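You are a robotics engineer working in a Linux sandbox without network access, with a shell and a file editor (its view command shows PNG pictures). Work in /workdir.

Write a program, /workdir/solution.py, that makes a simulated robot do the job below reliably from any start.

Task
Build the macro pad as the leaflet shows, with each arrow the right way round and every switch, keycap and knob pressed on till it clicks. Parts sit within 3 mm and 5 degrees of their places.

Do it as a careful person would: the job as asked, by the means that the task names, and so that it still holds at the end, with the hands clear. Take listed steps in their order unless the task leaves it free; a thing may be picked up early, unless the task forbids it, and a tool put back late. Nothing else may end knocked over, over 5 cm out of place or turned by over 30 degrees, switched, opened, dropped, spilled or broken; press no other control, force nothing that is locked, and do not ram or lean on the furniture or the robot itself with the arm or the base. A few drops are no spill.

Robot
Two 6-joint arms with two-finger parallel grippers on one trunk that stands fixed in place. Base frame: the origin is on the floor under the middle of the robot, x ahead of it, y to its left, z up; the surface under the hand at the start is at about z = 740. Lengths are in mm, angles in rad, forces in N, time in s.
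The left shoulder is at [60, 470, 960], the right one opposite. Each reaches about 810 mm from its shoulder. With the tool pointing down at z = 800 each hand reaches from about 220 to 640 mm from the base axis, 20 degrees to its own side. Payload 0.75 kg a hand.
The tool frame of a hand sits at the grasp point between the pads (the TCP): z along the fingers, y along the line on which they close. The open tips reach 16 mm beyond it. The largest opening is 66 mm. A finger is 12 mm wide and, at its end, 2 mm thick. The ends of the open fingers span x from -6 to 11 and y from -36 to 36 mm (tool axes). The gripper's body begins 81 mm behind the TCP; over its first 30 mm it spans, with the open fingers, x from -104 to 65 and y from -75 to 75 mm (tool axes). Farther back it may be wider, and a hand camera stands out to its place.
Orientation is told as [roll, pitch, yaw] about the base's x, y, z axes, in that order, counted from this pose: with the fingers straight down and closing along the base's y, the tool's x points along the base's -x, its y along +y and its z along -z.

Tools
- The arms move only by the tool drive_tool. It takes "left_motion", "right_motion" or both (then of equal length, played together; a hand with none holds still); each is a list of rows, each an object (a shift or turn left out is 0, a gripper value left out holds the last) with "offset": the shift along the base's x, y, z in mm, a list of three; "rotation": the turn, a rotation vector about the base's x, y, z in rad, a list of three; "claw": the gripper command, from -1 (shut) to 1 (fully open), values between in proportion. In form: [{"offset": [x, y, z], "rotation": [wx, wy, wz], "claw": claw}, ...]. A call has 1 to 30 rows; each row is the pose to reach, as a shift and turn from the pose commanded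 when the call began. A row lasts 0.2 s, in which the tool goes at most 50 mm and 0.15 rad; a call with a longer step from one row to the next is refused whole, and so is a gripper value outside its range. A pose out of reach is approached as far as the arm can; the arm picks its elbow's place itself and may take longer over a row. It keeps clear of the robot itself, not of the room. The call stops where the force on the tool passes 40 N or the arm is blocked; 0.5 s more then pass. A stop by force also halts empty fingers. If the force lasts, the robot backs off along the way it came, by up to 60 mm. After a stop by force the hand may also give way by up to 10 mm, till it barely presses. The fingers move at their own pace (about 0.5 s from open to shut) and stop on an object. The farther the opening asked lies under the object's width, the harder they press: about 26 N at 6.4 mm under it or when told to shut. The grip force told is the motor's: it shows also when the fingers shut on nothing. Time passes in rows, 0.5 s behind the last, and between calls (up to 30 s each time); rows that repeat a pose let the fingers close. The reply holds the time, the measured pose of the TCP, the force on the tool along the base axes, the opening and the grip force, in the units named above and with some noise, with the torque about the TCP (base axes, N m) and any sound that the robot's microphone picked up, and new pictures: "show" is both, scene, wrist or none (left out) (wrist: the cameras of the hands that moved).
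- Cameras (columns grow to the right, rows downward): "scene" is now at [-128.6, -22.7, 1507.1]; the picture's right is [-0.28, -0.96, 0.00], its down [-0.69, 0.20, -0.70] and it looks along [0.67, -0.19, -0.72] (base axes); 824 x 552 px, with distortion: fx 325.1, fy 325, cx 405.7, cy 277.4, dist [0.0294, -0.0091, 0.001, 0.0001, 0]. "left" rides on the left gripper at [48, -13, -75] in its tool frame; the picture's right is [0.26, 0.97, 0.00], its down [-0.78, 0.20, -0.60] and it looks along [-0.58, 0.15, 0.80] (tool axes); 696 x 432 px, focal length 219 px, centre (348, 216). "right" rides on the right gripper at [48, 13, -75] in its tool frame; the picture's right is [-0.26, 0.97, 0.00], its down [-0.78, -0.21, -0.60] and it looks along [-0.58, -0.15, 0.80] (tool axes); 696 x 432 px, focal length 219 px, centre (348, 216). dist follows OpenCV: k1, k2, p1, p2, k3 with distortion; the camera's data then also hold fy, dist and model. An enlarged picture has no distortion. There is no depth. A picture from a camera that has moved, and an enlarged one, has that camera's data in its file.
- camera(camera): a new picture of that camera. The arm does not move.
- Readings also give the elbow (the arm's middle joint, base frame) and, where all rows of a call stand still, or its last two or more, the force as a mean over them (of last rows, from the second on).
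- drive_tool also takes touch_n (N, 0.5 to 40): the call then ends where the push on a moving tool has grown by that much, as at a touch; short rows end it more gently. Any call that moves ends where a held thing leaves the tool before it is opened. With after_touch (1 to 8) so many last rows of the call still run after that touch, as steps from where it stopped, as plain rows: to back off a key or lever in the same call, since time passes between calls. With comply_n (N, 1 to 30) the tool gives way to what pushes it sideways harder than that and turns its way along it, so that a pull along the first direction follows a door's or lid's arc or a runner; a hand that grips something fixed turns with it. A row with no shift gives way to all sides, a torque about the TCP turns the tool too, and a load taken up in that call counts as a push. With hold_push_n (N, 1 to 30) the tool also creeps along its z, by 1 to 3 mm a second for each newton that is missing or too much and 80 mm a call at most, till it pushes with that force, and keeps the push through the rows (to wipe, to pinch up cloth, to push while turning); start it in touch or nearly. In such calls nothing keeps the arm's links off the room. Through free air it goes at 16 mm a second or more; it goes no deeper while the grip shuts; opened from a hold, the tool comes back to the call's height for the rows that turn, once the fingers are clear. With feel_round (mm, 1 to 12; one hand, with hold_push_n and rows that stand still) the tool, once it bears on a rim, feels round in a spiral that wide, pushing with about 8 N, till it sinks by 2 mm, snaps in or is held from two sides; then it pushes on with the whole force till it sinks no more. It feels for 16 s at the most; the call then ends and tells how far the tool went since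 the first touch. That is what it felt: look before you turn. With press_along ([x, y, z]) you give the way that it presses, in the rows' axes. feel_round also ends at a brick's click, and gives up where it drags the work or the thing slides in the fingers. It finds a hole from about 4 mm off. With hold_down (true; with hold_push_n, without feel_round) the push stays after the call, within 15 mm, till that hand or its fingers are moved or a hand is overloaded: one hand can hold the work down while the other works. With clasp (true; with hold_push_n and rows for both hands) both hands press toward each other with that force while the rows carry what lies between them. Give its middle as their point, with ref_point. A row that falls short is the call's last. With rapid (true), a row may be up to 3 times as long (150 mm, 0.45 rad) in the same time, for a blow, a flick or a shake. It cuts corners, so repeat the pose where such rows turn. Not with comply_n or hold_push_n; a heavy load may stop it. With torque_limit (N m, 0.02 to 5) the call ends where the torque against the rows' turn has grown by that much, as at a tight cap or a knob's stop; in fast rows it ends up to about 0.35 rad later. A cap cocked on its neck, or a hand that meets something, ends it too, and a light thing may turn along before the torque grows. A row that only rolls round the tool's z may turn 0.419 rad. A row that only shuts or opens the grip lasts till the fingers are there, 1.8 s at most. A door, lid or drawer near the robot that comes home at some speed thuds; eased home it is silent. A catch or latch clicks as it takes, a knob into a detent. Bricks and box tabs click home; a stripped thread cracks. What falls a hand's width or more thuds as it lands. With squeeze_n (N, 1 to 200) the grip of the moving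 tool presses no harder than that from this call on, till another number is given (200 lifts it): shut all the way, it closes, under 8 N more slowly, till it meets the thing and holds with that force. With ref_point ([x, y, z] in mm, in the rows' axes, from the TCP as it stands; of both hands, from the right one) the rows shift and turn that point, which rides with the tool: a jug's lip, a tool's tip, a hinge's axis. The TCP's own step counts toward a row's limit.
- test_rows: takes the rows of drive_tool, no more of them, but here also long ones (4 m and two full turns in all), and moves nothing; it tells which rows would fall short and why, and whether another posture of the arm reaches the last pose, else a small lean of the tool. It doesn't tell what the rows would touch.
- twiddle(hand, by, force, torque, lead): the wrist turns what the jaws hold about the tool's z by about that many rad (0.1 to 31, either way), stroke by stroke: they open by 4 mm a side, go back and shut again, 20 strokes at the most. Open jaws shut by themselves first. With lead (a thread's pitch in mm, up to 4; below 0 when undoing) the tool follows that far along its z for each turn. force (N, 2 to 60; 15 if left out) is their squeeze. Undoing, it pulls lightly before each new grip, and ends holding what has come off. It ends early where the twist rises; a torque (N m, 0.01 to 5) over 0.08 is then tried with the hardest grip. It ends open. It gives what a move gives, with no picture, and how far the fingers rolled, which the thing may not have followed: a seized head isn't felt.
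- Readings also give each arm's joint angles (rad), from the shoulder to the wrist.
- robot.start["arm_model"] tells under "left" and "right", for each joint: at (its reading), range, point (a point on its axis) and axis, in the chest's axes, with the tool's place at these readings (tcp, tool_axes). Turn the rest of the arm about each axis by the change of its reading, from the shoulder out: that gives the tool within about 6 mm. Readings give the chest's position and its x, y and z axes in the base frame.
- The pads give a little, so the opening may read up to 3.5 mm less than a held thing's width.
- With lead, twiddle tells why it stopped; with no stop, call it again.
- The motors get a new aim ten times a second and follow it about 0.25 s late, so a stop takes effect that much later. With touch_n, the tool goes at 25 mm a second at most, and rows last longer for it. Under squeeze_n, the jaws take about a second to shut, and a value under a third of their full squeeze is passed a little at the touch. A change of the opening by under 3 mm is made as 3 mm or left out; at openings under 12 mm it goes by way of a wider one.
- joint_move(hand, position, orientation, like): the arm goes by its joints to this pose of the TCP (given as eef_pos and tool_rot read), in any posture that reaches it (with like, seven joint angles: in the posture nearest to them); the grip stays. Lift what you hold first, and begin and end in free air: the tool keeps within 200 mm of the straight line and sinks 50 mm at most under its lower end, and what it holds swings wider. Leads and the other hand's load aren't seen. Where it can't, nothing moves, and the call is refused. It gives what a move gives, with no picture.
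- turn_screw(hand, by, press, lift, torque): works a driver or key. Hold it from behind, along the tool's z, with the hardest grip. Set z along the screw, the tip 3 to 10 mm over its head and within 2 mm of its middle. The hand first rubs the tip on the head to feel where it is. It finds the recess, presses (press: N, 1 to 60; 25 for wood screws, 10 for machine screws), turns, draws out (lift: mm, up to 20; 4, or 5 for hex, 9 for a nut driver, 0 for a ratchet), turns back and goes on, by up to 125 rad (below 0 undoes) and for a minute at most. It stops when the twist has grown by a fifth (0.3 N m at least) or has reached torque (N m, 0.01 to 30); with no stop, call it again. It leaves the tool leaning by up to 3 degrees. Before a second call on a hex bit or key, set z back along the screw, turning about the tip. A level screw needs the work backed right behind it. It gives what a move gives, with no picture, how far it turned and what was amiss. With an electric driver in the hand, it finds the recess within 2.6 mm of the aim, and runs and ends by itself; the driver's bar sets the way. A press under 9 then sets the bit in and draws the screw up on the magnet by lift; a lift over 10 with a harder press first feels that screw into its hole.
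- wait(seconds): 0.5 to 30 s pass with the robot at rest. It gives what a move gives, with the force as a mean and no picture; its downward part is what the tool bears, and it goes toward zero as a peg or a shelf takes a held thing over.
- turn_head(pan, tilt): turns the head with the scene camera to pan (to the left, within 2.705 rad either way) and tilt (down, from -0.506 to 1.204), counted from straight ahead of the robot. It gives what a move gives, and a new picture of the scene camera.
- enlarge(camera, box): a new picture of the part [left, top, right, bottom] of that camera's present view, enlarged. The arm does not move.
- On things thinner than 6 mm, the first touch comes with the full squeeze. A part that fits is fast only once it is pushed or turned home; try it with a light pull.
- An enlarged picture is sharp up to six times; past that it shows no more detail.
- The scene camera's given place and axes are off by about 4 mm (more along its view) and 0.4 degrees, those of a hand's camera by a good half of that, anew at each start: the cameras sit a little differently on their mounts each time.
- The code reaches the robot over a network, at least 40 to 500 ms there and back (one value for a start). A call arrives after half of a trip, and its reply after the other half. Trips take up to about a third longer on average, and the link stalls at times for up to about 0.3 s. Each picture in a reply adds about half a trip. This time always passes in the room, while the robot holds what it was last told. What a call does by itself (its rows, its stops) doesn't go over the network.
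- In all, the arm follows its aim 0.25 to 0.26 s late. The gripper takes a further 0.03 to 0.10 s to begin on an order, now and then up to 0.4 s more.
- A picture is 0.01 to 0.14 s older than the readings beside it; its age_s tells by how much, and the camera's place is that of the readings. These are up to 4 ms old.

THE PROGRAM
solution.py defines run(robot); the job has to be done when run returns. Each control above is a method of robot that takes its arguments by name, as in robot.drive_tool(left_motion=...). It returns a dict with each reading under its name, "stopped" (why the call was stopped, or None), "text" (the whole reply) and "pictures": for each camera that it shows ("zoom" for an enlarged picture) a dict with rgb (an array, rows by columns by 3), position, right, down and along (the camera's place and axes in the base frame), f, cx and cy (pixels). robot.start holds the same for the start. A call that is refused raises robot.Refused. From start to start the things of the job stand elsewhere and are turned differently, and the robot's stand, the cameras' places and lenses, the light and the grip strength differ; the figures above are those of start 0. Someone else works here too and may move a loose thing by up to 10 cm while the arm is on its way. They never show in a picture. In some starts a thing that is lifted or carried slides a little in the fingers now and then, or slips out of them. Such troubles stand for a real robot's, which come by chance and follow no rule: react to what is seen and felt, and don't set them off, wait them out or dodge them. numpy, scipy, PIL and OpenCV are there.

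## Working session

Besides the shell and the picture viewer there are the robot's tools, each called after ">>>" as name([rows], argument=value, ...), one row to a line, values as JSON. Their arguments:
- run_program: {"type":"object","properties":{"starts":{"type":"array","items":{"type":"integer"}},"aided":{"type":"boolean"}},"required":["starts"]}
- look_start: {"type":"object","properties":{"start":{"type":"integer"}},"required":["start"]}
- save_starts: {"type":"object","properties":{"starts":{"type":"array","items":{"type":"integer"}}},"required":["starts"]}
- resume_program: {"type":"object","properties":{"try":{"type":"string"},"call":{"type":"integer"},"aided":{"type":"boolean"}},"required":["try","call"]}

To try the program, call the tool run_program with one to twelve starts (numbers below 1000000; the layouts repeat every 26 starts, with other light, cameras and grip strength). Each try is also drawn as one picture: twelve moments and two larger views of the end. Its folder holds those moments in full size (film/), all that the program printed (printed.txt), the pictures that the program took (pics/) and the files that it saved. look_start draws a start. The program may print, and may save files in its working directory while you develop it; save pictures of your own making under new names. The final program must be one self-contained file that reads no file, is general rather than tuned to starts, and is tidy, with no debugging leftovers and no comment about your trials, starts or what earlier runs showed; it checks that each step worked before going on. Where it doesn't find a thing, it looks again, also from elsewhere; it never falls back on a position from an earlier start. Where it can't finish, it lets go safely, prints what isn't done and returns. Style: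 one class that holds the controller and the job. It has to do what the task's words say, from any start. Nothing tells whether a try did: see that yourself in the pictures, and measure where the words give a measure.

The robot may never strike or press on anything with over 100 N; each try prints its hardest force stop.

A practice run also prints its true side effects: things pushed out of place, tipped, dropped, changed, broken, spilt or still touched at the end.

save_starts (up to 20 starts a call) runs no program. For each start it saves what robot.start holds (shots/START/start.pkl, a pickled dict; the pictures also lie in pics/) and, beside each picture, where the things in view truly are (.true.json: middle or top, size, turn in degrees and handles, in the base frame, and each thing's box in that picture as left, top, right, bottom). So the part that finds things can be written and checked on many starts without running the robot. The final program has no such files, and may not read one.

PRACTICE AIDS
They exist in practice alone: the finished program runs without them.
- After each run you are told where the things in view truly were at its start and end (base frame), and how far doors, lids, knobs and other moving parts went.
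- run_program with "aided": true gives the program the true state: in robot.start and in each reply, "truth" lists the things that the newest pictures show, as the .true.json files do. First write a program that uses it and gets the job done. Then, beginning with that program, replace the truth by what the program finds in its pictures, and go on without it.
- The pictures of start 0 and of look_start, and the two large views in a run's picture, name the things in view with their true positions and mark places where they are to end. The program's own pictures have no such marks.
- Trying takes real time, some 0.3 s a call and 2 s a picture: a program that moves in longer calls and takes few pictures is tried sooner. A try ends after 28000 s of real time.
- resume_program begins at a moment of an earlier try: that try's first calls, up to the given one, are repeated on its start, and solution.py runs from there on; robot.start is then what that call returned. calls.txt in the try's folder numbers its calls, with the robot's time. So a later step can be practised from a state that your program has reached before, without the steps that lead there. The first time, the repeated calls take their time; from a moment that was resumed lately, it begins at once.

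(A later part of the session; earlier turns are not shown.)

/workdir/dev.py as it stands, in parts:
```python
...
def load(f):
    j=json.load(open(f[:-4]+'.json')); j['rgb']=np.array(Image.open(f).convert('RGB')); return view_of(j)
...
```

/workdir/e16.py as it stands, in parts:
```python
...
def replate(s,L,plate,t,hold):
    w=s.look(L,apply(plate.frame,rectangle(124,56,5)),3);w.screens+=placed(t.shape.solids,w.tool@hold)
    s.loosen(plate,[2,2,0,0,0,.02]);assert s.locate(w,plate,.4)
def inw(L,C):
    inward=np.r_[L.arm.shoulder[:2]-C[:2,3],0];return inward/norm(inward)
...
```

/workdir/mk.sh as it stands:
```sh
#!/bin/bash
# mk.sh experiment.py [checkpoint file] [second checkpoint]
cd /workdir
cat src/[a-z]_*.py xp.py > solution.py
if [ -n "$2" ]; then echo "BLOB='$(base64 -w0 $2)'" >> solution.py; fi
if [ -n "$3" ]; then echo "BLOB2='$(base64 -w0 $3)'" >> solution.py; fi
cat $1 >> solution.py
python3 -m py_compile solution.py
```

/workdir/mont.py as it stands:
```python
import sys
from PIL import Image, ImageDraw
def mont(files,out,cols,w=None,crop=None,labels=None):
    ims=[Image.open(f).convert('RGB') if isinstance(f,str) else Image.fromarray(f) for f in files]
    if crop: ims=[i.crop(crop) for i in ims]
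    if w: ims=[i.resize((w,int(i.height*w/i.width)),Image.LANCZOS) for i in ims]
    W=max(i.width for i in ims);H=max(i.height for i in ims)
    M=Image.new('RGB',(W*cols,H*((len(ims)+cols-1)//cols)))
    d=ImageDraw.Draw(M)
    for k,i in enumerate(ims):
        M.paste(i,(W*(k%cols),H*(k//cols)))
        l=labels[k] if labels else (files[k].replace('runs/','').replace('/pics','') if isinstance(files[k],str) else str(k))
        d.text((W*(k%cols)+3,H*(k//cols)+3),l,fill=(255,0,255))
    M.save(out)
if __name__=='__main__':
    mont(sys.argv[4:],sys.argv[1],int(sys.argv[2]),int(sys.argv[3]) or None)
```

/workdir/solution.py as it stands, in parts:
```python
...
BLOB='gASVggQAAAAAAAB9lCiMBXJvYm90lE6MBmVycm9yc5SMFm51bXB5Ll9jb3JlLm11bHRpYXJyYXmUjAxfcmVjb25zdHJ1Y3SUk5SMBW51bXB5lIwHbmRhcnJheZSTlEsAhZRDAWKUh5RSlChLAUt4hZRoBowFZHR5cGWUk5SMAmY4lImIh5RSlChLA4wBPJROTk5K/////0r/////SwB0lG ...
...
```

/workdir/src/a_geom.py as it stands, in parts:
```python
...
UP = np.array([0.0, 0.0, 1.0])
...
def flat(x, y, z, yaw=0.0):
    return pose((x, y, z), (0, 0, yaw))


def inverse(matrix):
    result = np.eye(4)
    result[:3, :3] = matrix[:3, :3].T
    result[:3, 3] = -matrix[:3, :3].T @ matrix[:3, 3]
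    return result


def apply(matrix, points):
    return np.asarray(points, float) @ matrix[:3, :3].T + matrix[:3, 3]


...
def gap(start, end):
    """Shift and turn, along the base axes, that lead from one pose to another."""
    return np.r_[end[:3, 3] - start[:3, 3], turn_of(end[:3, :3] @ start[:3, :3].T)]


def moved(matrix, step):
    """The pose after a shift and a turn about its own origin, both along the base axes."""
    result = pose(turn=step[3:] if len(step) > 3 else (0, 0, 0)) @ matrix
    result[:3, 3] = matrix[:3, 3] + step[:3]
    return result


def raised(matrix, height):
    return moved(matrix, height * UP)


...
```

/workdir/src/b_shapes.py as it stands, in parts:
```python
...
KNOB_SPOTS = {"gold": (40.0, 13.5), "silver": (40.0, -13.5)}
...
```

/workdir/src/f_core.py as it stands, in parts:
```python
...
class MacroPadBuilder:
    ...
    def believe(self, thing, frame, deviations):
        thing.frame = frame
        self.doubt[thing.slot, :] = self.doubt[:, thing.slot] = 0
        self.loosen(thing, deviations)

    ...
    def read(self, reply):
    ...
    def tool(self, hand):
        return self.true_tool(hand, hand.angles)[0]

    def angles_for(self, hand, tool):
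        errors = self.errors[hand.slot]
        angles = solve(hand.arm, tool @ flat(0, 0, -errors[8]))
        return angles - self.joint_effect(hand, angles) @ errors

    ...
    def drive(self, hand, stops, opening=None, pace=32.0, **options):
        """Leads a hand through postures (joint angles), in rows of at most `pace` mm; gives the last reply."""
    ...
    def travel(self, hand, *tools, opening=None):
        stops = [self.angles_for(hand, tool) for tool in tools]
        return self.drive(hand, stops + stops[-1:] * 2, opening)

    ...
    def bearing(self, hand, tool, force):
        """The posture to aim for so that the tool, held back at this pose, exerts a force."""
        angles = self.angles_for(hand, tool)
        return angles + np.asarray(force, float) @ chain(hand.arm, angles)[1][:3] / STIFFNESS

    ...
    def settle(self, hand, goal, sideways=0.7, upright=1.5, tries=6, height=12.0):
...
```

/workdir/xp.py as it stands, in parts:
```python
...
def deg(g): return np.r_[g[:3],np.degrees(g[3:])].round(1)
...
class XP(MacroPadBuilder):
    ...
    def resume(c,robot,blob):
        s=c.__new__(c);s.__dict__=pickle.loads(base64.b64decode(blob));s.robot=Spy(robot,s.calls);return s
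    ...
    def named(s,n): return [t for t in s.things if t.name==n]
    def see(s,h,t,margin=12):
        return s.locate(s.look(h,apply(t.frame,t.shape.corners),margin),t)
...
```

```bash
cd /workdir && cat xp.py e15.py e16.py; cat runs/027_start7/printed.txt | head -80
```

```text
import pickle, base64, time
np.set_printoptions(precision=2,suppress=True,linewidth=170)
def deg(g): return np.r_[g[:3],np.degrees(g[3:])].round(1)
class Spy:
    def __init__(s,robot,n=0): s.r=robot;s.start=robot.start;s.Refused=robot.Refused;s.n=n;s.last=robot.start;s.log=[];s.t={};s.t0=time.time()
    def __getattr__(s,name):
        def f(**kw):
            t=time.time();r=getattr(s.r,name)(**kw);s.n+=1;s.t.setdefault(name,[]).append(time.time()-t)
            if 'time_s' in r: s.last=r
            if r.get('stopped') and 'limit' in str(r['stopped']) or 'blocked' in str(r.get('stopped')): print('!!STOP',s.n,r['stopped'][:110])
            s.log.append((name,kw,{k:v for k,v in r.items() if k!='pictures'}))
            return r
        return f
class XP(MacroPadBuilder):
    def say(s,h,tag,goal=None):
        l=s.robot.last;t=l['text'];extra=[x for x in t.split('\n') if not x.startswith(('left_','right_','time_s','chest','head pan','left joints','right joints'))]
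        print(f"[{s.robot.n}] {l['time_s']:.0f}s {tag}",deg(gap(goal,s.tool(h))) if goal is not None else s.tool(h)[:3,3].round(1),'F',h.force,'o',h.opening,'|',' '.join(extra)[:330])
    def checkpoint(s,name):
        r=s.robot;s.robot=None;s.calls=r.n;pickle.dump(s.__dict__,open(name+'.ck','wb'));s.robot=r;print('checkpoint',name,'call',r.n)
    @classmethod
    def resume(c,robot,blob):
        s=c.__new__(c);s.__dict__=pickle.loads(base64.b64decode(blob));s.robot=Spy(robot,s.calls);return s
    def match_in(s,view,shape,frame,doubt):
        f=super().match_in(view,shape,frame,doubt)
        print('   fit',s.robot.n,round(f.score,2),f.count,deg(gap(frame,f.frame)),'sd',deg(np.sqrt(np.diag(doubt))))
        img=np.ascontiguousarray(view.rgb).copy();p=edge_points(view,shape,f.frame,6)
        for u in project(view,apply(f.frame,p.local)): cv2.circle(img,(int(u[0]*16),int(u[1]*16)),14,(0,255,255),-1,cv2.LINE_AA,4)
        s.k=getattr(s,'k',0)+1;cv2.imwrite(f'fit_{s.robot.n:04d}_{s.k%10}.jpg',img[...,::-1])
        return f
    def cheat(s,truth):
        shapes={'macro pad case':('case',case_shape()),'keypad circuit board':('board',board_shape()),'switch plate':('plate',plate_shape()),'key switch':('switch',switch_shape())}
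        for t in truth:
            n=t['name'];c=n.split()[0]
            if n in shapes: kind,sh=shapes[n]
            elif 'keycap' in n: kind,sh='cap',cap_shape(c)
            elif 'knob' in n: kind,sh='knob',knob_shape()
            else: continue
            th=s.new_thing(c if kind in('cap','knob') else kind,kind,sh)
            F=flat(*t['centre'][:2],t['foot_top_z'][0],np.radians(t['yaw']))
            if kind=='case': F=F@flat(0,2.25,0)
            s.believe(th,F,[2,2,.3,.003,.003,.02])
    def descend(s,h,goal,height=12.):
        m=super().descend(h,goal,height);print('     desc',deg(gap(goal,s.tool(h))),(m*1000).round(0));return m
    def times(s): print('real',round(time.time()-s.robot.t0),{k:(len(v),round(sum(v),1),round(max(v),1)) for k,v in s.robot.t.items()})
    def named(s,n): return [t for t in s.things if t.name==n]
    def see(s,h,t,margin=12):
        return s.locate(s.look(h,apply(t.frame,t.shape.corners),margin),t)
    def held(s,h,t,hold,extra=None,sd=(2,1,2,.05,.05,.05)):
        pts=apply(s.tool(h)@hold,t.shape.corners)
        v=s.look(h,pts if extra is None else np.r_[pts,extra],6)
        f=s.match_in(v,t.shape,v.tool@hold,np.diag(np.square(sd)))
        new=inverse(v.tool)@f.frame;print('   hold change',deg(gap(hold,new)))
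        return new,v
def grasp_of(x,y,z,yaw,tilt=0):
    return flat(x,y,z,yaw)@pose(turn=(0,tilt,0))@DOWNWARD@flat(-2.5,0,-FINGERTIP)
def pick(s,h,t,G,opening,tol=1.2):
    s.travel(h,raised(s.tool(h),20),raised(t.frame@G,60),raised(t.frame@G,25),opening=opening)
    assert s.see(h,t)
    ok=s.settle(h,t.frame@G,tol,tol,tries=3)
    s.grip(h,0);s.say(h,'gripped',t.frame@G)
    assert h.opening>10
    hold=inverse(s.tool(h))@t.frame
    s.travel(h,raised(s.tool(h),45))
    hold,_=s.held(h,t,hold,sd=(2,1,.3,.03,.03,.03));print('hold vs plan',deg(gap(inverse(G),hold)))
    return hold

def ferry(s,h,t,x,y,tilt,z):
    az=np.arctan2(t.frame[1,3]-h.arm.shoulder[1],t.frame[0,3]-60)
    G=min((grasp_of(0,0,z,k*np.pi/2,tilt) for k in range(4)),key=lambda G:norm(wrist_of(h.arm,t.frame@G)))
    hold=pick(s,h,t,G,36,2)
    az=np.arctan2(y-h.arm.shoulder[1],x-60)
    F=min((flat(x,y,TABLE,az+k*np.pi/2) for k in range(4)),key=lambda F:norm(wrist_of(h.arm,F@G)))
    T=F@inverse(hold);s.travel(h,raised(s.tool(h),25),raised(T,60),raised(T,12));s.descend(h,raised(T,-1));s.grip(h,34)
    s.believe(t,F,[2,2,.2,.003,.003,.05]);s.travel(h,raised(T,30))

def funnel(s,L,hold,C,u,sgn,th,f,e=(0,0)):
    v=np.cross(UP,u)
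    rel=lambda:deg(gap(np.eye(4),inverse(C)@s.tool(L)@hold))
    O=moved(C,e[0]*u+e[1]*v)
    P=lambda m,z,t:moved(O,np.r_[sgn*m*u+z*UP,t*v])@inverse(hold)
    print('trial',th,f,e)
    s.settle(L,P(2.2,3.5,th),1,1.5,tries=2,height=10)
    s.drive(L,[s.angles_for(L,P(2.2,z,th)) for z in(2,.5,-.7,-.7,-.7)]);print('  touch',rel(),L.force@C[:3,:3])
    s.drive(L,[s.bearing(L,P(m,z,th),-sgn*f*k*u) for m,z,k in((1.5,-.7,.5),(.7,-.7,1),(0,-1,1),(0,-1.5,1),(0,-2,1),(0,-2,1),(0,-2,1))]);print('  slide',rel(),L.force@C[:3,:3])
    s.drive(L,[s.bearing(L,P(0,z,th*t),-sgn*f*k*u) for z,t,k in((-2.3,.7,1),(-2.6,.4,1),(-3,.1,.5),(-3.5,0,0),(-3.5,0,0),(-3.5,0,0))]);print('  level',rel(),L.force@C[:3,:3],'snap' if 'heard' in s.robot.last['text'] else '')
    return rel
def snap(s,L,hold,C,rel,depth,opening):
    for f in(0,5,10,15,20,25):
        s.drive(L,[s.bearing(L,raised(C,-depth)@inverse(hold),[0,0,-f])]*4);h=[l for l in s.robot.last['text'].split('\n') if 'heard' in l];print('  push',f,rel(),L.force@C[:3,:3],h)
        if h:break
    T=s.tool(L);s.drive(L,[L.angles]*3,opening);print('  open',rel());s.travel(L,raised(T,3),raised(T,25))
def replate(s,L,plate,t,hold):
    w=s.look(L,apply(plate.frame,rectangle(124,56,5)),3);w.screens+=placed(t.shape.solids,w.tool@hold)
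    s.loosen(plate,[2,2,0,0,0,.02]);assert s.locate(w,plate,.4)
def inw(L,C):
    inward=np.r_[L.arm.shoulder[:2]-C[:2,3],0];return inward/norm(inward)
def diag(L,C): return max((C[:3,:3]@np.array([a,b,0])/2**.5 for a in(1,-1) for b in(1,-1)),key=lambda u:u@inw(L,C))
def run(robot):
    s=XP.resume(robot,BLOB);L,R=s.hands;s.read(robot.start)
    plate=s.named('plate')[0];c=s.named('green')[0];hold,spot=s.hold,s.spot
    C=raised(plate.frame@spot,.8)
    rel=funnel(s,L,hold,C,diag(L,C),1,.14,2);snap(s,L,hold,C,rel,4.5,24)
    s.believe(c,raised(C,-5),[1,1,3,.03,.03,.02]);s.see(L,c);print('cap in plate',deg(gap(spot,inverse(plate.frame)@c.frame)))
    k=s.named('gold')[0];k.frame=flat(*k.frame[:3,3],-.33)
    hold=pick(s,L,k,grasp_of(0,0,5,0,-.3),38)
    C=lambda:flat(*apply(plate.frame,[*KNOB_SPOTS['gold'],16.6]),-.75)
    s.travel(L,raised(s.tool(L),20),raised(C(),50)@inverse(hold),raised(C(),20)@inverse(hold));replate(s,L,plate,k,hold)
    s.hold=hold;s.checkpoint('knob')
    for th,f,e in((.18,2,(0,0)),(.18,2,(0,1.2)),(.18,2,(0,-1.2)),(.18,2,(1.2,0)),(.18,2,(-1.2,0))):
        rel=funnel(s,L,hold,C(),inw(L,C()),1,th,f,e)
        s.travel(L,raised(s.tool(L),4),raised(s.tool(L),20));replate(s,L,plate,k,hold)
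    rel=funnel(s,L,hold,C(),inw(L,C()),1,.18,2);snap(s,L,hold,C(),rel,9,26)
    s.believe(k,raised(C(),-10),[1,1,3,.03,.03,.02]);s.see(L,k);print('knob in plate',(inverse(plate.frame)@k.frame)[:3,3])
    s.times()
def pick(s,h,t,G,opening,tol=1.2):
    s.travel(h,raised(s.tool(h),20),raised(t.frame@G,60),raised(t.frame@G,25),opening=opening)
    assert s.see(h,t)
    ok=s.settle(h,t.frame@G,tol,tol,tries=3)
    s.grip(h,0);s.say(h,'gripped',t.frame@G)
    assert h.opening>10
    hold=inverse(s.tool(h))@t.frame
    s.travel(h,raised(s.tool(h),45))
    hold,_=s.held(h,t,hold,sd=(2,1,.3,.03,.03,.03));print('hold vs plan',deg(gap(inverse(G),hold)))
    return hold

def ferry(s,h,t,x,y,tilt,z):
    az=np.arctan2(t.frame[1,3]-h.arm.shoulder[1],t.frame[0,3]-60)
    G=min((grasp_of(0,0,z,k*np.pi/2,tilt) for k in range(4)),key=lambda G:norm(wrist_of(h.arm,t.frame@G)))
    hold=pick(s,h,t,G,36,2)
    az=np.arctan2(y-h.arm.shoulder[1],x-60)
    F=min((flat(x,y,TABLE,az+k*np.pi/2) for k in range(4)),key=lambda F:norm(wrist_of(h.arm,F@G)))
    T=F@inverse(hold);s.travel(h,raised(s.tool(h),25),raised(T,60),raised(T,12));s.descend(h,raised(T,-1));s.grip(h,34)
    s.believe(t,F,[2,2,.2,.003,.003,.05]);s.travel(h,raised(T,30))

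def funnel(s,L,hold,C,u,sgn,th,f,e=(0,0)):
    v=np.cross(UP,u)
    rel=lambda:deg(gap(np.eye(4),inverse(C)@s.tool(L)@hold))
    O=moved(C,e[0]*u+e[1]*v)
    P=lambda m,z,t:moved(O,np.r_[sgn*m*u+z*UP,t*v])@inverse(hold)
    print('trial',th,f,e)
    s.settle(L,P(2.2,3.5,th),1,1.5,tries=2,height=10)
    s.drive(L,[s.angles_for(L,P(2.2,z,th)) for z in(2,.5,-.7,-.7,-.7)]);print('  touch',rel(),L.force@C[:3,:3])
    s.drive(L,[s.bearing(L,P(m,z,th),-sgn*f*k*u) for m,z,k in((1.5,-.7,.5),(.7,-.7,1),(0,-1,1),(0,-1.5,1),(0,-2,1),(0,-2,1),(0,-2,1))]);print('  slide',rel(),L.force@C[:3,:3])
    s.drive(L,[s.bearing(L,P(0,z,th*t),-sgn*f*k*u) for z,t,k in((-2.3,.7,1),(-2.6,.4,1),(-3,.1,.5),(-3.5,0,0),(-3.5,0,0),(-3.5,0,0))]);print('  level',rel(),L.force@C[:3,:3],'snap' if 'heard' in s.robot.last['text'] else '')
    return rel
def snap(s,L,hold,C,rel,depth,opening):
    for f in(0,5,10,15,20,25):
        s.drive(L,[s.bearing(L,raised(C,-depth)@inverse(hold),[0,0,-f])]*4);h=[l for l in s.robot.last['text'].split('\n') if 'heard' in l];print('  push',f,rel(),L.force@C[:3,:3],h)
        if h:break
    T=s.tool(L);s.drive(L,[L.angles]*3,opening);print('  open',rel());s.travel(L,raised(T,3),raised(T,25))
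def replate(s,L,plate,t,hold):
    w=s.look(L,apply(plate.frame,rectangle(124,56,5)),3);w.screens+=placed(t.shape.solids,w.tool@hold)
    s.loosen(plate,[2,2,0,0,0,.02]);assert s.locate(w,plate,.4)
def inw(L,C):
    inward=np.r_[L.arm.shoulder[:2]-C[:2,3],0];return inward/norm(inward)
def diag(L,C): return max((C[:3,:3]@np.array([a,b,0])/2**.5 for a in(1,-1) for b in(1,-1)),key=lambda u:u@inw(L,C))

def run(robot):
    if robot.start['time_s']>270: return knob(robot)
    s=XP.resume(robot,BLOB);L,R=s.hands;s.read(robot.start)
    plate=s.named('plate')[0];c=s.named('green')[0];hold=s.hold;spot=flat(*KEY_SPOTS[3],11.5,0)
    C=raised(plate.frame@spot,.8)
    s.travel(L,raised(s.tool(L),10),raised(C,22)@inverse(hold));replate(s,L,plate,c,hold);C=raised(plate.frame@spot,.8)
    rel=funnel(s,L,hold,C,diag(L,C),1,.14,2);snap(s,L,hold,C,rel,3.5,24)
    s.believe(c,raised(C,-3),[1,1,2,.03,.03,.02]);s.see(L,c);print('cap in plate',deg(gap(spot,inverse(plate.frame)@c.frame)))
def knob(robot):
    s=XP.resume(robot,BLOB2);L,R=s.hands;s.read(robot.start)
    plate=s.named('plate')[0];k=s.named('gold')[0];hold=s.hold
    CC=lambda:flat(*apply(plate.frame,[*KNOB_SPOTS['gold'],17.2]),-.75)
    for th,e,dz in((.3,0,1.5),(.3,1,1.5),(.3,-1,1.5),(.15,0,2),(.15,.8,2),(.15,-.8,2),(0,0,2)):
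        C=CC();u=inw(L,C);v=np.cross(UP,u);O=moved(C,e*v)
        rel=lambda:deg(gap(np.eye(4),inverse(C)@s.tool(L)@hold))
        P=lambda m,z,t:moved(O,np.r_[m*u+z*UP,t*v])@inverse(hold)
        print('trial',th,e,dz)
        s.settle(L,P(2.5,3.5,th),.8,1.5,tries=2,height=10)
        s.drive(L,[s.angles_for(L,P(2.5,z,th)) for z in(2,.5,-dz,-dz,-dz)]);print('  touch',rel(),L.force@C[:3,:3])
        for a,b in((2.5,.5),(.5,-1.5)):
            s.drive(L,[s.angles_for(L,P(m,-dz-(2.5-m)*.25,th)) for m in np.linspace(a,b,8)]);print('  slide',b,rel(),L.force@C[:3,:3])
        s.drive(L,[s.angles_for(L,P(-1+i/7,-dz-1-i/4,th*(1-i/7))) for i in(*range(8),7,7)]);print('  level',rel(),L.force@C[:3,:3],'snap' if 'heard' in s.robot.last['text'] else '')
        s.travel(L,raised(s.tool(L),4),raised(s.tool(L),20));replate(s,L,plate,k,hold)
    C=CC();s.settle(L,raised(C,3)@inverse(hold),.8,1.5,tries=2,height=10)
    s.drive(L,[L.plan]*3,hold_push_n=20,feel_round=3,press_along=[0,0,-1]);s.say(L,'feel');print(rel())
trial 0.3 0 1.5
     desc [ 0.1 -0.5  0.7 -0.1  0.1 -0.1] [  0.   1.   1. -20.  -0.  20.]
  touch [ -1.6  -0.4  -0.6  -1.5 -17.3  -0.1] [-1.25  0.75  2.2 ]
  slide 0.5 [ -0.5  -0.1  -1.   -1.3 -17.4  -0.2] [-2.52  0.8   1.1 ]
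  slide -1.5 [  1.1  -0.3  -2.3  -1.4 -17.2  -0.2] [-3.23  0.68  1.6 ]
  level [ 0.3  0.  -4.4 -0.1 -0.   0.2] [-3.52  0.41  0.8 ] 
   fit 179 0.75 677 [ 0.8  0.3  0.1 -0.  -0.  -0.1] sd [2.1 2.1 0.4 0.2 0.3 1.2]
trial 0.3 1 1.5
     desc [ 1.7 -1.2  1.   0.1  0.   0.2] [-0. -2. 10.  2. -9. -4.]
     desc [ 0.2 -0.2  0.6 -0.   0.1  0.2] [-0.  1.  2.  2. -4. -6.]
  touch [ -1.6  -0.5  -0.9  -1.3 -17.3   0. ] [-2.27 -0.06  2.2 ]
  slide 0.5 [ -0.6  -0.4  -1.2  -1.1 -17.1  -0.2] [-4.03  0.21  1.4 ]
  slide -1.5 [  0.4  -0.3  -3.1  -1.  -17.   -0.1] [-3.83 -0.15  1.8 ]
  level [-0.8 -1.1 -4.4 -0.  -0.  -0.3] [-3.73  0.49  1.6 ] 
   fit 187 0.74 692 [-0.6 -0.  -0.  -0.  -0.   0.1] sd [2.1 2.1 0.4 0.2 0.2 1.2]
trial 0.3 -1 1.5
     desc [ 0.1  0.2  0.5 -0.  -0.3  0. ] [ -1.   2.  -3.  30.   5. -29.]
  touch [ -1.9   1.6   0.1  -1.1 -17.5  -0.1] [-2.54  0.09  1.4 ]
  slide 0.5 [ -1.    1.   -0.1  -1.4 -17.2  -0.2] [-2.53  0.37  2.1 ]
  slide -1.5 [  0.5   0.8  -0.1  -1.4 -17.1  -0.2] [-8.45  1.01  6.4 ]
  level [-0.3 -0.1 -3.8 -0.1 -0.  -0.4] [-1.98 -0.07  0.1 ] 
   fit 194 0.74 691 [-0.2  0.1 -0.2  0.  -0.  -0. ] sd [2.1 2.1 0.4 0.2 0.2 1.2]
trial 0.15 0 2
     desc [-0.4  1.6 -1.4  0.1  0.1 -0.1] [ 2.  0. -6. -4.  4.  6.]
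     desc [-0.7  0.7 -0.8  0.  -0.   0.1] [-1.  1. -5.  7.  4. -9.]
  touch [-3.   0.3 -0.  -0.6 -8.6  0.1] [-1.83  0.35  4.2 ]
  slide 0.5 [ 0.1 -0.1  0.1 -0.6 -8.7  0.1] [-3.39  0.26  2.7 ]
  slide -1.5 [ 1.1 -0.3 -0.7 -0.6 -8.7  0.1] [-6.81 -0.61  4.4 ]
  level [ 0.5 -0.6 -4.  -0.2 -0.1 -0.3] [-2.83 -0.04  0.2 ] 
   fit 202 0.76 666 [ 0.4 -0.1  0.1 -0.   0.  -0.1] sd [2.1 2.1 0.4 0.2 0.2 1.2]
trial 0.15 0.8 2
     desc [-0.9 -0.5  0.6 -0.2 -0.  -0. ] [-1.  3. -4. -4.  5.  2.]
     desc [-0.1  0.7 -1.4  0.1  0.2 -0. ] [ 2. -3.  0. -9. -1. 10.]
  touch [-2.2 -0.2 -0.1 -0.8 -8.7 -0.1] [-0.84  0.17  5.1 ]
  slide 0.5 [ 0.4 -0.5 -1.9 -0.7 -8.6 -0.1] [-2.91 -0.39  0.6 ]
  slide -1.5 [ 1.2 -0.6 -2.5 -0.7 -8.6 -0.1] [-2.73  0.73  0.4 ]
  level [ 0.3 -0.7 -4.3 -0.1 -0.1 -0.1] [-2.68  0.24 -0.1 ] 
   fit 210 0.75 671 [ 0.4  0.2  0.1 -0.  -0.   0. ] sd [2.1 2.1 0.4 0.2 0.2 1.2]
trial 0.15 -0.8 2
     desc [ 0.2 -0.3 -0.5 -0.2 -0.  -0.1] [ 1. -1. -1. -7.  6.  8.]
  touch [-1.9  0.9  0.  -0.8 -9.   0.3] [-1.15 -0.53  4.8 ]
  slide 0.5 [ 0.   0.8  0.2 -0.5 -8.6  0.1] [-5.59 -0.01  3.4 ]
  slide -1.5 [ 0.8  0.1  0.1 -0.4 -8.3 -0.1] [-9.6   0.62  7.3 ]
  level [ 1.8 -1.1 -0.6 -0.  -0.  -0.3] [-7.56  0.2   6.  ] 
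   fit 217 0.76 664 [ 0.1 -1.   0.1  0.  -0.   0. ] sd [2.1 2.1 0.4 0.2 0.2 1.2]
trial 0 0 2
     desc [ 0.1  0.4 -0.3 -0.  -0.2 -0. ] [ 0.  1. -4.  3.  5. -1.]
  touch [-1.6  0.6  0.   0.1 -0.4 -0. ] [-0.65 -0.33  6.4 ]
  slide 0.5 [ 0.4  0.3  0.1  0.1  0.1 -0. ] [-3.9  -0.36  2.7 ]
  slide -1.5 [ 1.1 -0.4 -0.3  0.1  0.3 -0.1] [-6.6  -0.69  3.7 ]
  level [ 1.7 -0.5 -0.7 -0.  -0.4 -0.3] [-1.5  -0.44  8.3 ] 
   fit 224 0.76 673 [ 0.   0.2 -0.2  0.   0.   0. ] sd [2.1 2.1 0.4 0.2 0.2 1.2]
     desc [-0.5  0.3  0.9  0.2  0.2 -0.2] [ 0.  1.  2. -3. -8.  6.]
[226] 407s feel [429.1  76.5 782.5] F [-4.8 -3.8  7.1] o 17.9 | the left tool went since the first touch: [1.7, 3.6, 0.0]
[-0.3  3.4 -9.1 -0.6 -0.8 -1.7]
```

```bash
cd /workdir
python3 - <<'EOF'
src=open('e16.py').read()
head=src[:src.index('def run(robot)')]
open('e17.py','w').write(head+'''
def run(robot):
    s=XP.resume(robot,BLOB);L,R=s.hands;s.read(robot.start)
    plate=s.named('plate')[0];k=s.named('gold')[0];hold=s.hold
    CC=lambda:flat(*apply(plate.frame,[*KNOB_SPOTS['gold'],17.2]),-.75)
    trials=((.3,1.8,1.5),(.3,-1.8,1.5),(.4,1.8,1.5),(.4,-1.8,1.5),(.3,0,1.5))
    for i,(th,e,dz) in enumerate(trials):
        C=CC();u=inw(L,C);v=np.cross(UP,u);O=moved(C,e*v)
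        rel=lambda:deg(gap(np.eye(4),inverse(C)@s.tool(L)@hold))
        P=lambda m,z,t:moved(O,np.r_[m*u+z*UP,t*v])@inverse(hold)
        print('trial',th,e,dz)
        s.settle(L,P(2.5,3.5,th),.8,1.5,tries=2,height=10)
        s.drive(L,[s.angles_for(L,P(2.5,z,th)) for z in(2,.5,-dz,-dz,-dz)]);print('  touch',rel(),L.force@C[:3,:3])
        for a,b in((2.5,.5),(.5,-1.5)):
            s.drive(L,[s.angles_for(L,P(m,-dz-(2.5-m)*.25,th)) for m in np.linspace(a,b,8)]);print('  slide',b,rel(),L.force@C[:3,:3])
        s.drive(L,[s.angles_for(L,P(-1+i/7,-dz-1-i/4,th*(1-i/7))) for i in(*range(8),7,7)]);print('  level',rel(),L.force@C[:3,:3],'snap' if 'heard' in s.robot.last['text'] else '')
        if i<len(trials)-1:
            s.travel(L,raised(s.tool(L),4),raised(s.tool(L),20));replate(s,L,plate,k,hold)
    C=s.tool(L)@hold;C=flat(C[0,3],C[1,3],CC()[2,3],-.75)
    for d,f in((7,0),(9,0),(10,0),(10,5),(10,10),(10,15),(10,20),(10,25),(10,30)):
        s.drive(L,[s.bearing(L,raised(C,-d)@inverse(hold),[0,0,-f])]*4);h=[l for l in s.robot.last['text'].split('\\n') if 'heard' in l];print('  push',d,f,rel(),L.force@C[:3,:3],h)
        if h:break
    T=s.tool(L);s.drive(L,[L.angles]*3,26);print('  open',rel());s.travel(L,raised(T,3),raised(T,25))
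    s.believe(k,raised(CC(),-10),[1,1,3,.03,.03,.02]);s.see(L,k);print('knob in plate',(inverse(plate.frame)@k.frame)[:3,3])
''')
EOF
./mk.sh e17.py runs/025_start7/knob.ck
```

```text
(no output)
```

>>> resume_program(try="025_start7", call=172, aided=true)

```text
start 7: the program crashed; ended at 354 s after 32 calls; force stops 0; side effects: pad knob0 is still touched; picture: runs/028_start7/film.png
truly, at the start (base frame, mm): macro pad case middle [470.0, 109.0, 750.0], turned 170.0 degrees; keypad circuit board middle [338.0, 306.0, 749.0], turned 147.0 degrees; switch plate middle [328.0, 60.0, 756.0], turned -87.0 degrees; key switch middle [462.0, 190.0, 748.0], turned -84.0 degrees; red keycap middle [521.0, -12.0, 746.0], turned -81.0 degrees; key switch middle [382.0, 211.0, 748.0], turned -127.0 degrees; orange keycap middle [471.0, -13.0, 746.0], turned -30.0 degrees; key switch middle [438.0, 283.0, 748.0], turned -110.0 degrees; yellow keycap middle [415.0, -25.0, 746.0], turned -67.0 degrees; key switch middle [579.0, 239.0, 748.0], turned -78.0 degrees; green keycap middle [459.0, 29.0, 746.0], turned 129.0 degrees; key switch middle [488.0, 275.0, 748.0], turned -121.0 degrees; blue keycap middle [512.0, -97.0, 746.0], turned -91.0 degrees; key switch middle [478.0, 237.0, 748.0], turned -80.0 degrees; purple keycap middle [366.0, -108.0, 746.0], turned 160.0 degrees; gold knob middle [567.0, 296.0, 748.0], turned -112.0 degrees
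truly, at the end (base frame, mm): macro pad case middle [415.0, 114.0, 750.0], turned -94.0 degrees; keypad circuit board middle [418.0, 114.0, 761.0], turned -94.0 degrees; switch plate middle [418.0, 114.0, 756.0], turned -94.0 degrees; key switch middle [441.0, 203.0, 748.0], turned -124.0 degrees; red keycap middle [521.0, -12.0, 746.0], turned -81.0 degrees; key switch middle [382.0, 211.0, 748.0], turned -127.0 degrees; orange keycap middle [471.0, -13.0, 746.0], turned -30.0 degrees; yellow keycap middle [415.0, -25.0, 746.0], turned -67.0 degrees; key switch middle [579.0, 239.0, 748.0], turned -78.0 degrees; green keycap middle [405.0, 137.0, 769.0], turned 177.0 degrees; key switch middle [435.0, 159.0, 762.0], turned -95.0 degrees; blue keycap middle [512.0, -97.0, 746.0], turned -91.0 degrees; key switch middle [408.0, 161.0, 762.0], turned -95.0 degrees; purple keycap middle [366.0, -108.0, 746.0], turned 160.0 degrees; gold knob middle [479.0, 71.0, 809.0], turned -132.0 degrees; silver knob middle [452.0, -65.0, 748.0], turned -6.0 degrees
slide 0.5 [ -0.6  -0.5  -0.6  -1.1 -17.    0.4] [-2.23  1.07  2.1 ]
  slide -1.5 [  1.3  -0.5  -2.5  -0.9 -16.9   0.3] [-2.66  0.8   1.1 ]
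  level [-0.6 -0.2 -4.5  0.4  0.   0.1] [-2.85 -0.61  1.3 ] 
   fit 180 0.73 696 [ 0.   0.2  0.   0.  -0.   0.1] sd [2.1 2.1 0.4 0.2 0.3 1.2]
trial 0.3 -1.8 1.5
     desc [ 0.5  0.7 -0.1  0.2  0.   0.4] [ -1.  -0.   2.  39.  -6. -44.]
     desc [-0.3 -0.5  0.5  0.   0.1 -0.1] [ -0.   1.   1. -17.  -3.  18.]
  touch [ -1.3   1.8   0.3  -1.3 -17.3  -0.1] [-1.83  0.21  1.9 ]
  slide 0.5 [ -0.2   1.5   0.2  -1.4 -17.5  -0. ] [-4.94  0.32  4.8 ]
  slide -1.5 [  0.6   1.3  -0.1  -1.4 -17.4  -0.2] [-11.57   0.83   9.4 ]
  level [-0.3 -0.4 -2.6 -0.1 -0.5 -0.1] [-2.54  0.23  0.5 ] 
   fit 188 0.75 680 [ 0.2 -0.1 -0.2 -0.  -0.  -0.1] sd [2.1 2.1 0.4 0.2 0.3 1.2]
trial 0.4 1.8 1.5
     desc [0.9 0.5 0.5 0.6 0.6 0.2] [   2.    1.   11. -583.   12.  580.]
     desc [ 0.7  0.5 -0.7  0.2  0.2  0.7] [  -2.   -2.    4. -219.   -2.  209.]
  touch [ -1.5  -0.9   0.3  -1.5 -23.1   0.3] [-0.34  0.51  1.6 ]
  slide 0.5 [ -1.2  -1.    0.3  -1.4 -23.2   0.3] [-3.48 -0.23  6.6 ]
  slide -1.5 [  0.1  -1.    0.2  -1.5 -23.3   0.2] [-5.76  1.19  5.5 ]
  level [  0.1  -0.9   0.2  -1.5 -23.2   0.3] [ 0.49 -0.23  4.3 ] 
   fit 196 0.6 355 [ 3.  -2.1  0.5 -0.3 -0.1  0. ] sd [2.4 2.4 1.  0.4 0.4 1.2]
trial 0.4 -1.8 1.5
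     desc [ 11.5   3.2  -3.  -15.2 -19.7   1.6] [  -7. -126. -151.  654. -701. -655.]
     desc [ 14.2   0.9   3.2 -15.7 -19.9   2.2] [ -10. -115. -144.  640. -693. -652.]
  touch [ 18.6  14.9  13.8   1.  -48.6   1.4] [-1.17  0.96  1.7 ]
  slide 0.5 [ 20.4  14.8  12.9   1.  -48.8   1.4] [-1.97  0.35  1.8 ]
  slide -1.5 [ 21.8  14.7  12.3   1.  -48.8   1.4] [-2.06 -0.28  1.3 ]
  level [ 24.3  18.5  -3.8   2.9 -26.5   0.7] [ 0.26 -0.72 -1.7 ] 
   fit 204 0.0 0 [0. 0. 0. 0. 0. 0.] sd [2.1 2.1 0.5 0.3 0.3 1.2]
Traceback (most recent call last):
  File "solution.py", line 866, in run
    s.travel(L,raised(s.tool(L),4),raised(s.tool(L),20));replate(s,L,plate,k,hold)
                                                         ~~~~~~~^^^^^^^^^^^^^^^^^^
  File "solution.py", line 844, in replate
    s.loosen(plate,[2,2,0,0,0,.02]);assert s.locate(w,plate,.4)
                                           ~~~~~~~~^^^^^^^^^^^^
AssertionError
```

```bash
cd /workdir && sed -n '188,200p' runs/028_start7/calls.txt | cut -c1-260; sed -i 's/trials=.*/trials=((.3,0,1.5),)/' e17.py && ./mk.sh e17.py runs/025_start7/knob.ck
```

```text
188 317.4 s enlarge
189 322.1 s drive_tool
190 324.3 s drive_tool
191 326.0 s drive_tool
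192 328.3 s drive_tool
193 330.8 s drive_tool
194 331.9 s drive_tool
195 335.5 s drive_tool
196 335.7 s enlarge
197 338.0 s drive_tool
198 340.2 s drive_tool
199 342.0 s drive_tool
200 344.3 s drive_tool
```

>>> resume_program(try="025_start7", call=172, aided=true)

```text
start 7: the program ran to its end; ended at 309 s after 13 calls; force stops 0; side effects: none; picture: runs/029_start7/film.png
truly, at the start (base frame, mm): macro pad case middle [470.0, 109.0, 750.0], turned 170.0 degrees; keypad circuit board middle [338.0, 306.0, 749.0], turned 147.0 degrees; switch plate middle [328.0, 60.0, 756.0], turned -87.0 degrees; key switch middle [462.0, 190.0, 748.0], turned -84.0 degrees; red keycap middle [521.0, -12.0, 746.0], turned -81.0 degrees; key switch middle [382.0, 211.0, 748.0], turned -127.0 degrees; orange keycap middle [471.0, -13.0, 746.0], turned -30.0 degrees; key switch middle [438.0, 283.0, 748.0], turned -110.0 degrees; yellow keycap middle [415.0, -25.0, 746.0], turned -67.0 degrees; key switch middle [579.0, 239.0, 748.0], turned -78.0 degrees; green keycap middle [459.0, 29.0, 746.0], turned 129.0 degrees; key switch middle [488.0, 275.0, 748.0], turned -121.0 degrees; blue keycap middle [512.0, -97.0, 746.0], turned -91.0 degrees; key switch middle [478.0, 237.0, 748.0], turned -80.0 degrees; purple keycap middle [366.0, -108.0, 746.0], turned 160.0 degrees; gold knob middle [567.0, 296.0, 748.0], turned -112.0 degrees
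truly, at the end (base frame, mm): macro pad case middle [415.0, 114.0, 750.0], turned -95.0 degrees; keypad circuit board middle [417.0, 114.0, 761.0], turned -95.0 degrees; switch plate middle [417.0, 114.0, 756.0], turned -95.0 degrees; key switch middle [441.0, 203.0, 748.0], turned -124.0 degrees; red keycap middle [521.0, -12.0, 746.0], turned -81.0 degrees; key switch middle [382.0, 211.0, 748.0], turned -127.0 degrees; orange keycap middle [471.0, -13.0, 746.0], turned -30.0 degrees; yellow keycap middle [415.0, -25.0, 746.0], turned -67.0 degrees; key switch middle [579.0, 239.0, 748.0], turned -78.0 degrees; green keycap middle [404.0, 137.0, 769.0], turned 177.0 degrees; key switch middle [434.0, 159.0, 762.0], turned -96.0 degrees; blue keycap middle [512.0, -97.0, 746.0], turned -91.0 degrees; key switch middle [407.0, 161.0, 762.0], turned -95.0 degrees; purple keycap middle [366.0, -108.0, 746.0], turned 160.0 degrees; gold knob middle [427.0, 73.0, 769.0], turned -136.0 degrees; silver knob middle [452.0, -65.0, 748.0], turned -6.0 degrees
trial 0.3 0 1.5
     desc [ 0.1 -0.6  0.7 -0.1  0.  -0. ] [ -0.   1.   2. -11.  -1.  11.]
  touch [ -1.6  -0.2  -0.6  -1.5 -17.3  -0.1] [-2.14 -0.49  1.5 ]
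  slide 0.5 [ -0.4  -0.2  -1.   -1.3 -17.4  -0.2] [-2.31  0.72  0.9 ]
  slide -1.5 [  1.1  -0.3  -2.3  -1.4 -17.2  -0.2] [-4.1   0.15  1.5 ]
  level [-0.  -0.1 -4.3 -0.1 -0.   0.2] [-2.46  0.44  0.2 ] 
  push 7 0 [ 0.1  0.3 -7.6 -0.1 -0.   0.2] [-1.72 -0.51  0.7 ] []
  push 9 0 [ 0.8 -0.2 -8.1 -0.1 -0.3  0.1] [-1.23 -0.88  2.3 ] []
  push 10 0 [ 1.  -0.2 -9.  -0.1 -0.4  0.1] [-2.77 -0.26  3.7 ] []
  push 10 5 [ 0.4 -0.2 -9.4 -0.1 -0.3 -0. ] [ 2.85 -1.45 11.7 ] []
  push 10 10 [ -0.4  -0.3 -10.3  -0.2  -0.3   0.2] [ 5.34 -1.18 12.8 ] ['heard: snap']
  open [ 1.5 -0.2 -8.9 -0.2 -0.3  0.4]
   fit 185 0.59 278 [-0.4  0.4  0.1 -0.   1.1  0.1] sd [1.2 1.2 3.  1.7 1.7 1.2]
knob in plate [39.63 13.04  7.3 ]
```

```bash
cd /workdir
ls runs | head -60; cat dev.py; python3 mont.py tmp/m.png 3 660 $(ls runs/00[567]_start*/pics/004_zoom.png | head -9)
```

```text
002_start1
004_start0
004_start1
005_start2
005_start3
005_start4
005_start5
006_start10
006_start11
006_start12
006_start13
006_start14
006_start15
006_start6
006_start7
006_start8
006_start9
007_start16
007_start17
007_start18
007_start19
007_start20
007_start21
007_start22
007_start23
007_start24
007_start25
008_start7
009_start7
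010_start12
010_start23
011_start7
012_start23
013_start7
014_start7
015_start10
015_start12
015_start7
016_start7
017_start0
017_start10
017_start12
017_start20
017_start7
018_start6
019_start1
019_start2
019_start4
019_start9
020_start4
021_start7
022_start7
023_start7
024_start7
025_start7
026_start7
027_start7
028_start7
029_start7
import json,glob,pickle,os,sys,numpy as np,cv2
from PIL import Image
from mont import mont
np.set_printoptions(precision=3,suppress=True,linewidth=170)
for _f in sorted(glob.glob('/workdir/src/[a-e]_*.py')): exec(compile(open(_f).read(),_f,'exec'))
def load(f):
    j=json.load(open(f[:-4]+'.json')); j['rgb']=np.array(Image.open(f).convert('RGB')); return view_of(j)
def draw(view,shape,frame,img=None,col=(0,255,255),sp=5):
    img=view.rgb.copy() if img is None else img
    p=edge_points(view,shape,frame,sp)
    for u in project(view,apply(frame,p.local)): cv2.circle(img,(int(u[0]*16),int(u[1]*16)),12,col,-1,cv2.LINE_AA,4)
    return img
```

View /workdir/tmp/m.png

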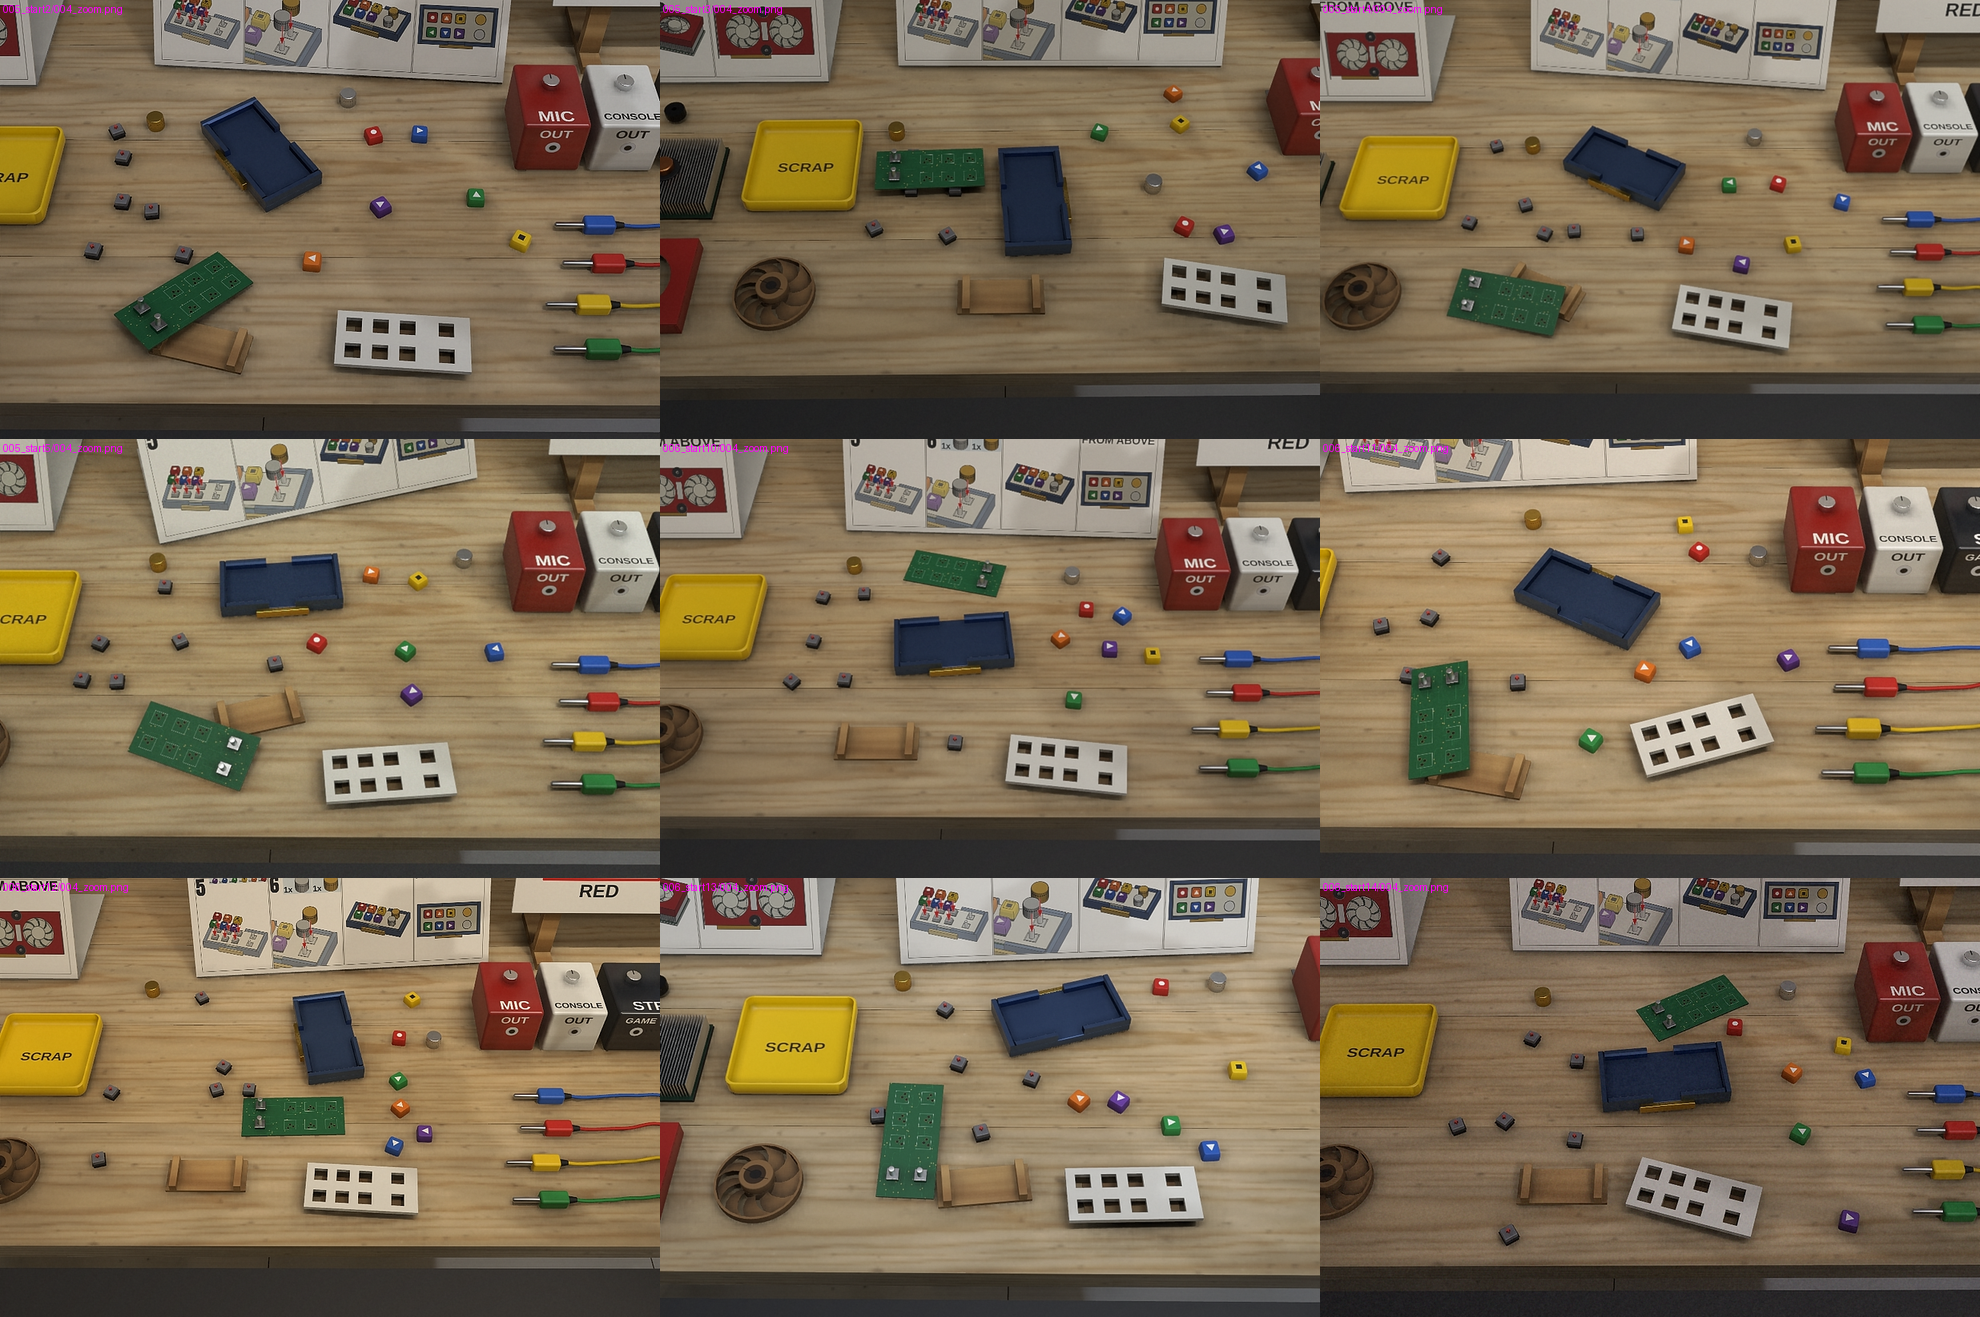

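```bash
cd /workdir && python3 mont.py tmp/m.png 2 824 runs/006_start14/pics/00[56]_zoom.png runs/006_start11/pics/00[56]_zoom.png; cat runs/006_start14/pics/005_zoom.json; echo; grep -n "enlarge\|turn_head" e[1-3].py | cut -c1-220; python3 -c "
import json
t=json.load(open('runs/006_start14/truth.json'));print(type(t));print(json.dumps(t)[:1500])"
```

```text
{"position": [-128.0, -0.0, 1503.1], "right": [0.0003, -1.0, 0.0], "down": [-0.7502, -0.0002, -0.6612], "along": [0.6612, 0.0002, -0.7502], "f": 2020.6, "cx": 773.9, "cy": 110.1, "age_s": 0.04}
<class 'list'>
[{"name": "macro pad case", "centre": [461.0, -18.0, 750.0], "size": [139.0, 76.0, 21.0], "yaw": -84.0, "tilt": 0, "foot_top_z": [740.0, 761.0]}, {"name": "keypad circuit board", "centre": [578.0, -54.0, 749.0], "size": [124.0, 56.0, 19.0], "yaw": 119.0, "tilt": 0, "foot_top_z": [740.0, 759.0]}, {"name": "switch plate", "centre": [309.0, -46.0, 756.0], "size": [124.0, 56.0, 5.0], "yaw": -107.0, "tilt": 0, "foot_top_z": [754.0, 759.0]}, {"name": "key switch", "centre": [275.0, 133.0, 748.0], "size": [16.0, 16.0, 16.0], "yaw": -58.0, "tilt": 0, "foot_top_z": [740.0, 755.0]}, {"name": "red keycap", "centre": [542.0, -102.0, 746.0], "size": [18.0, 18.0, 11.0], "yaw": -97.0, "tilt": 0, "foot_top_z": [740.0, 751.0]}, {"name": "key switch", "centre": [408.0, 152.0, 748.0], "size": [16.0, 16.0, 16.0], "yaw": -125.0, "tilt": 0, "foot_top_z": [740.0, 755.0]}, {"name": "orange keycap", "centre": [473.0, -161.0, 746.0], "size": [18.0, 18.0, 11.0], "yaw": -41.0, "tilt": 0, "foot_top_z": [740.0, 751.0]}, {"name": "key switch", "centre": [490.0, 79.0, 748.0], "size": [16.0, 16.0, 16.0], "yaw": -94.0, "tilt": 0, "foot_top_z": [740.0, 755.0]}, {"name": "yellow keycap", "centre": [512.0, -224.0, 746.0], "size": [18.0, 18.0, 11.0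], "yaw": 78.0, "tilt": 0, "foot_top_z": [740.0, 751.0]}, {"name": "key switch", "centre": [384.0, 76.0, 748.0], "size": [16.0, 16.0, 16.0], "yaw": -97.0, "tilt": 0, "foot_top_z": [740.0, 755.0]}, {"name": "green keycap", "centre": [392.0, -161.0, 746.0], "size": [18.0,
```

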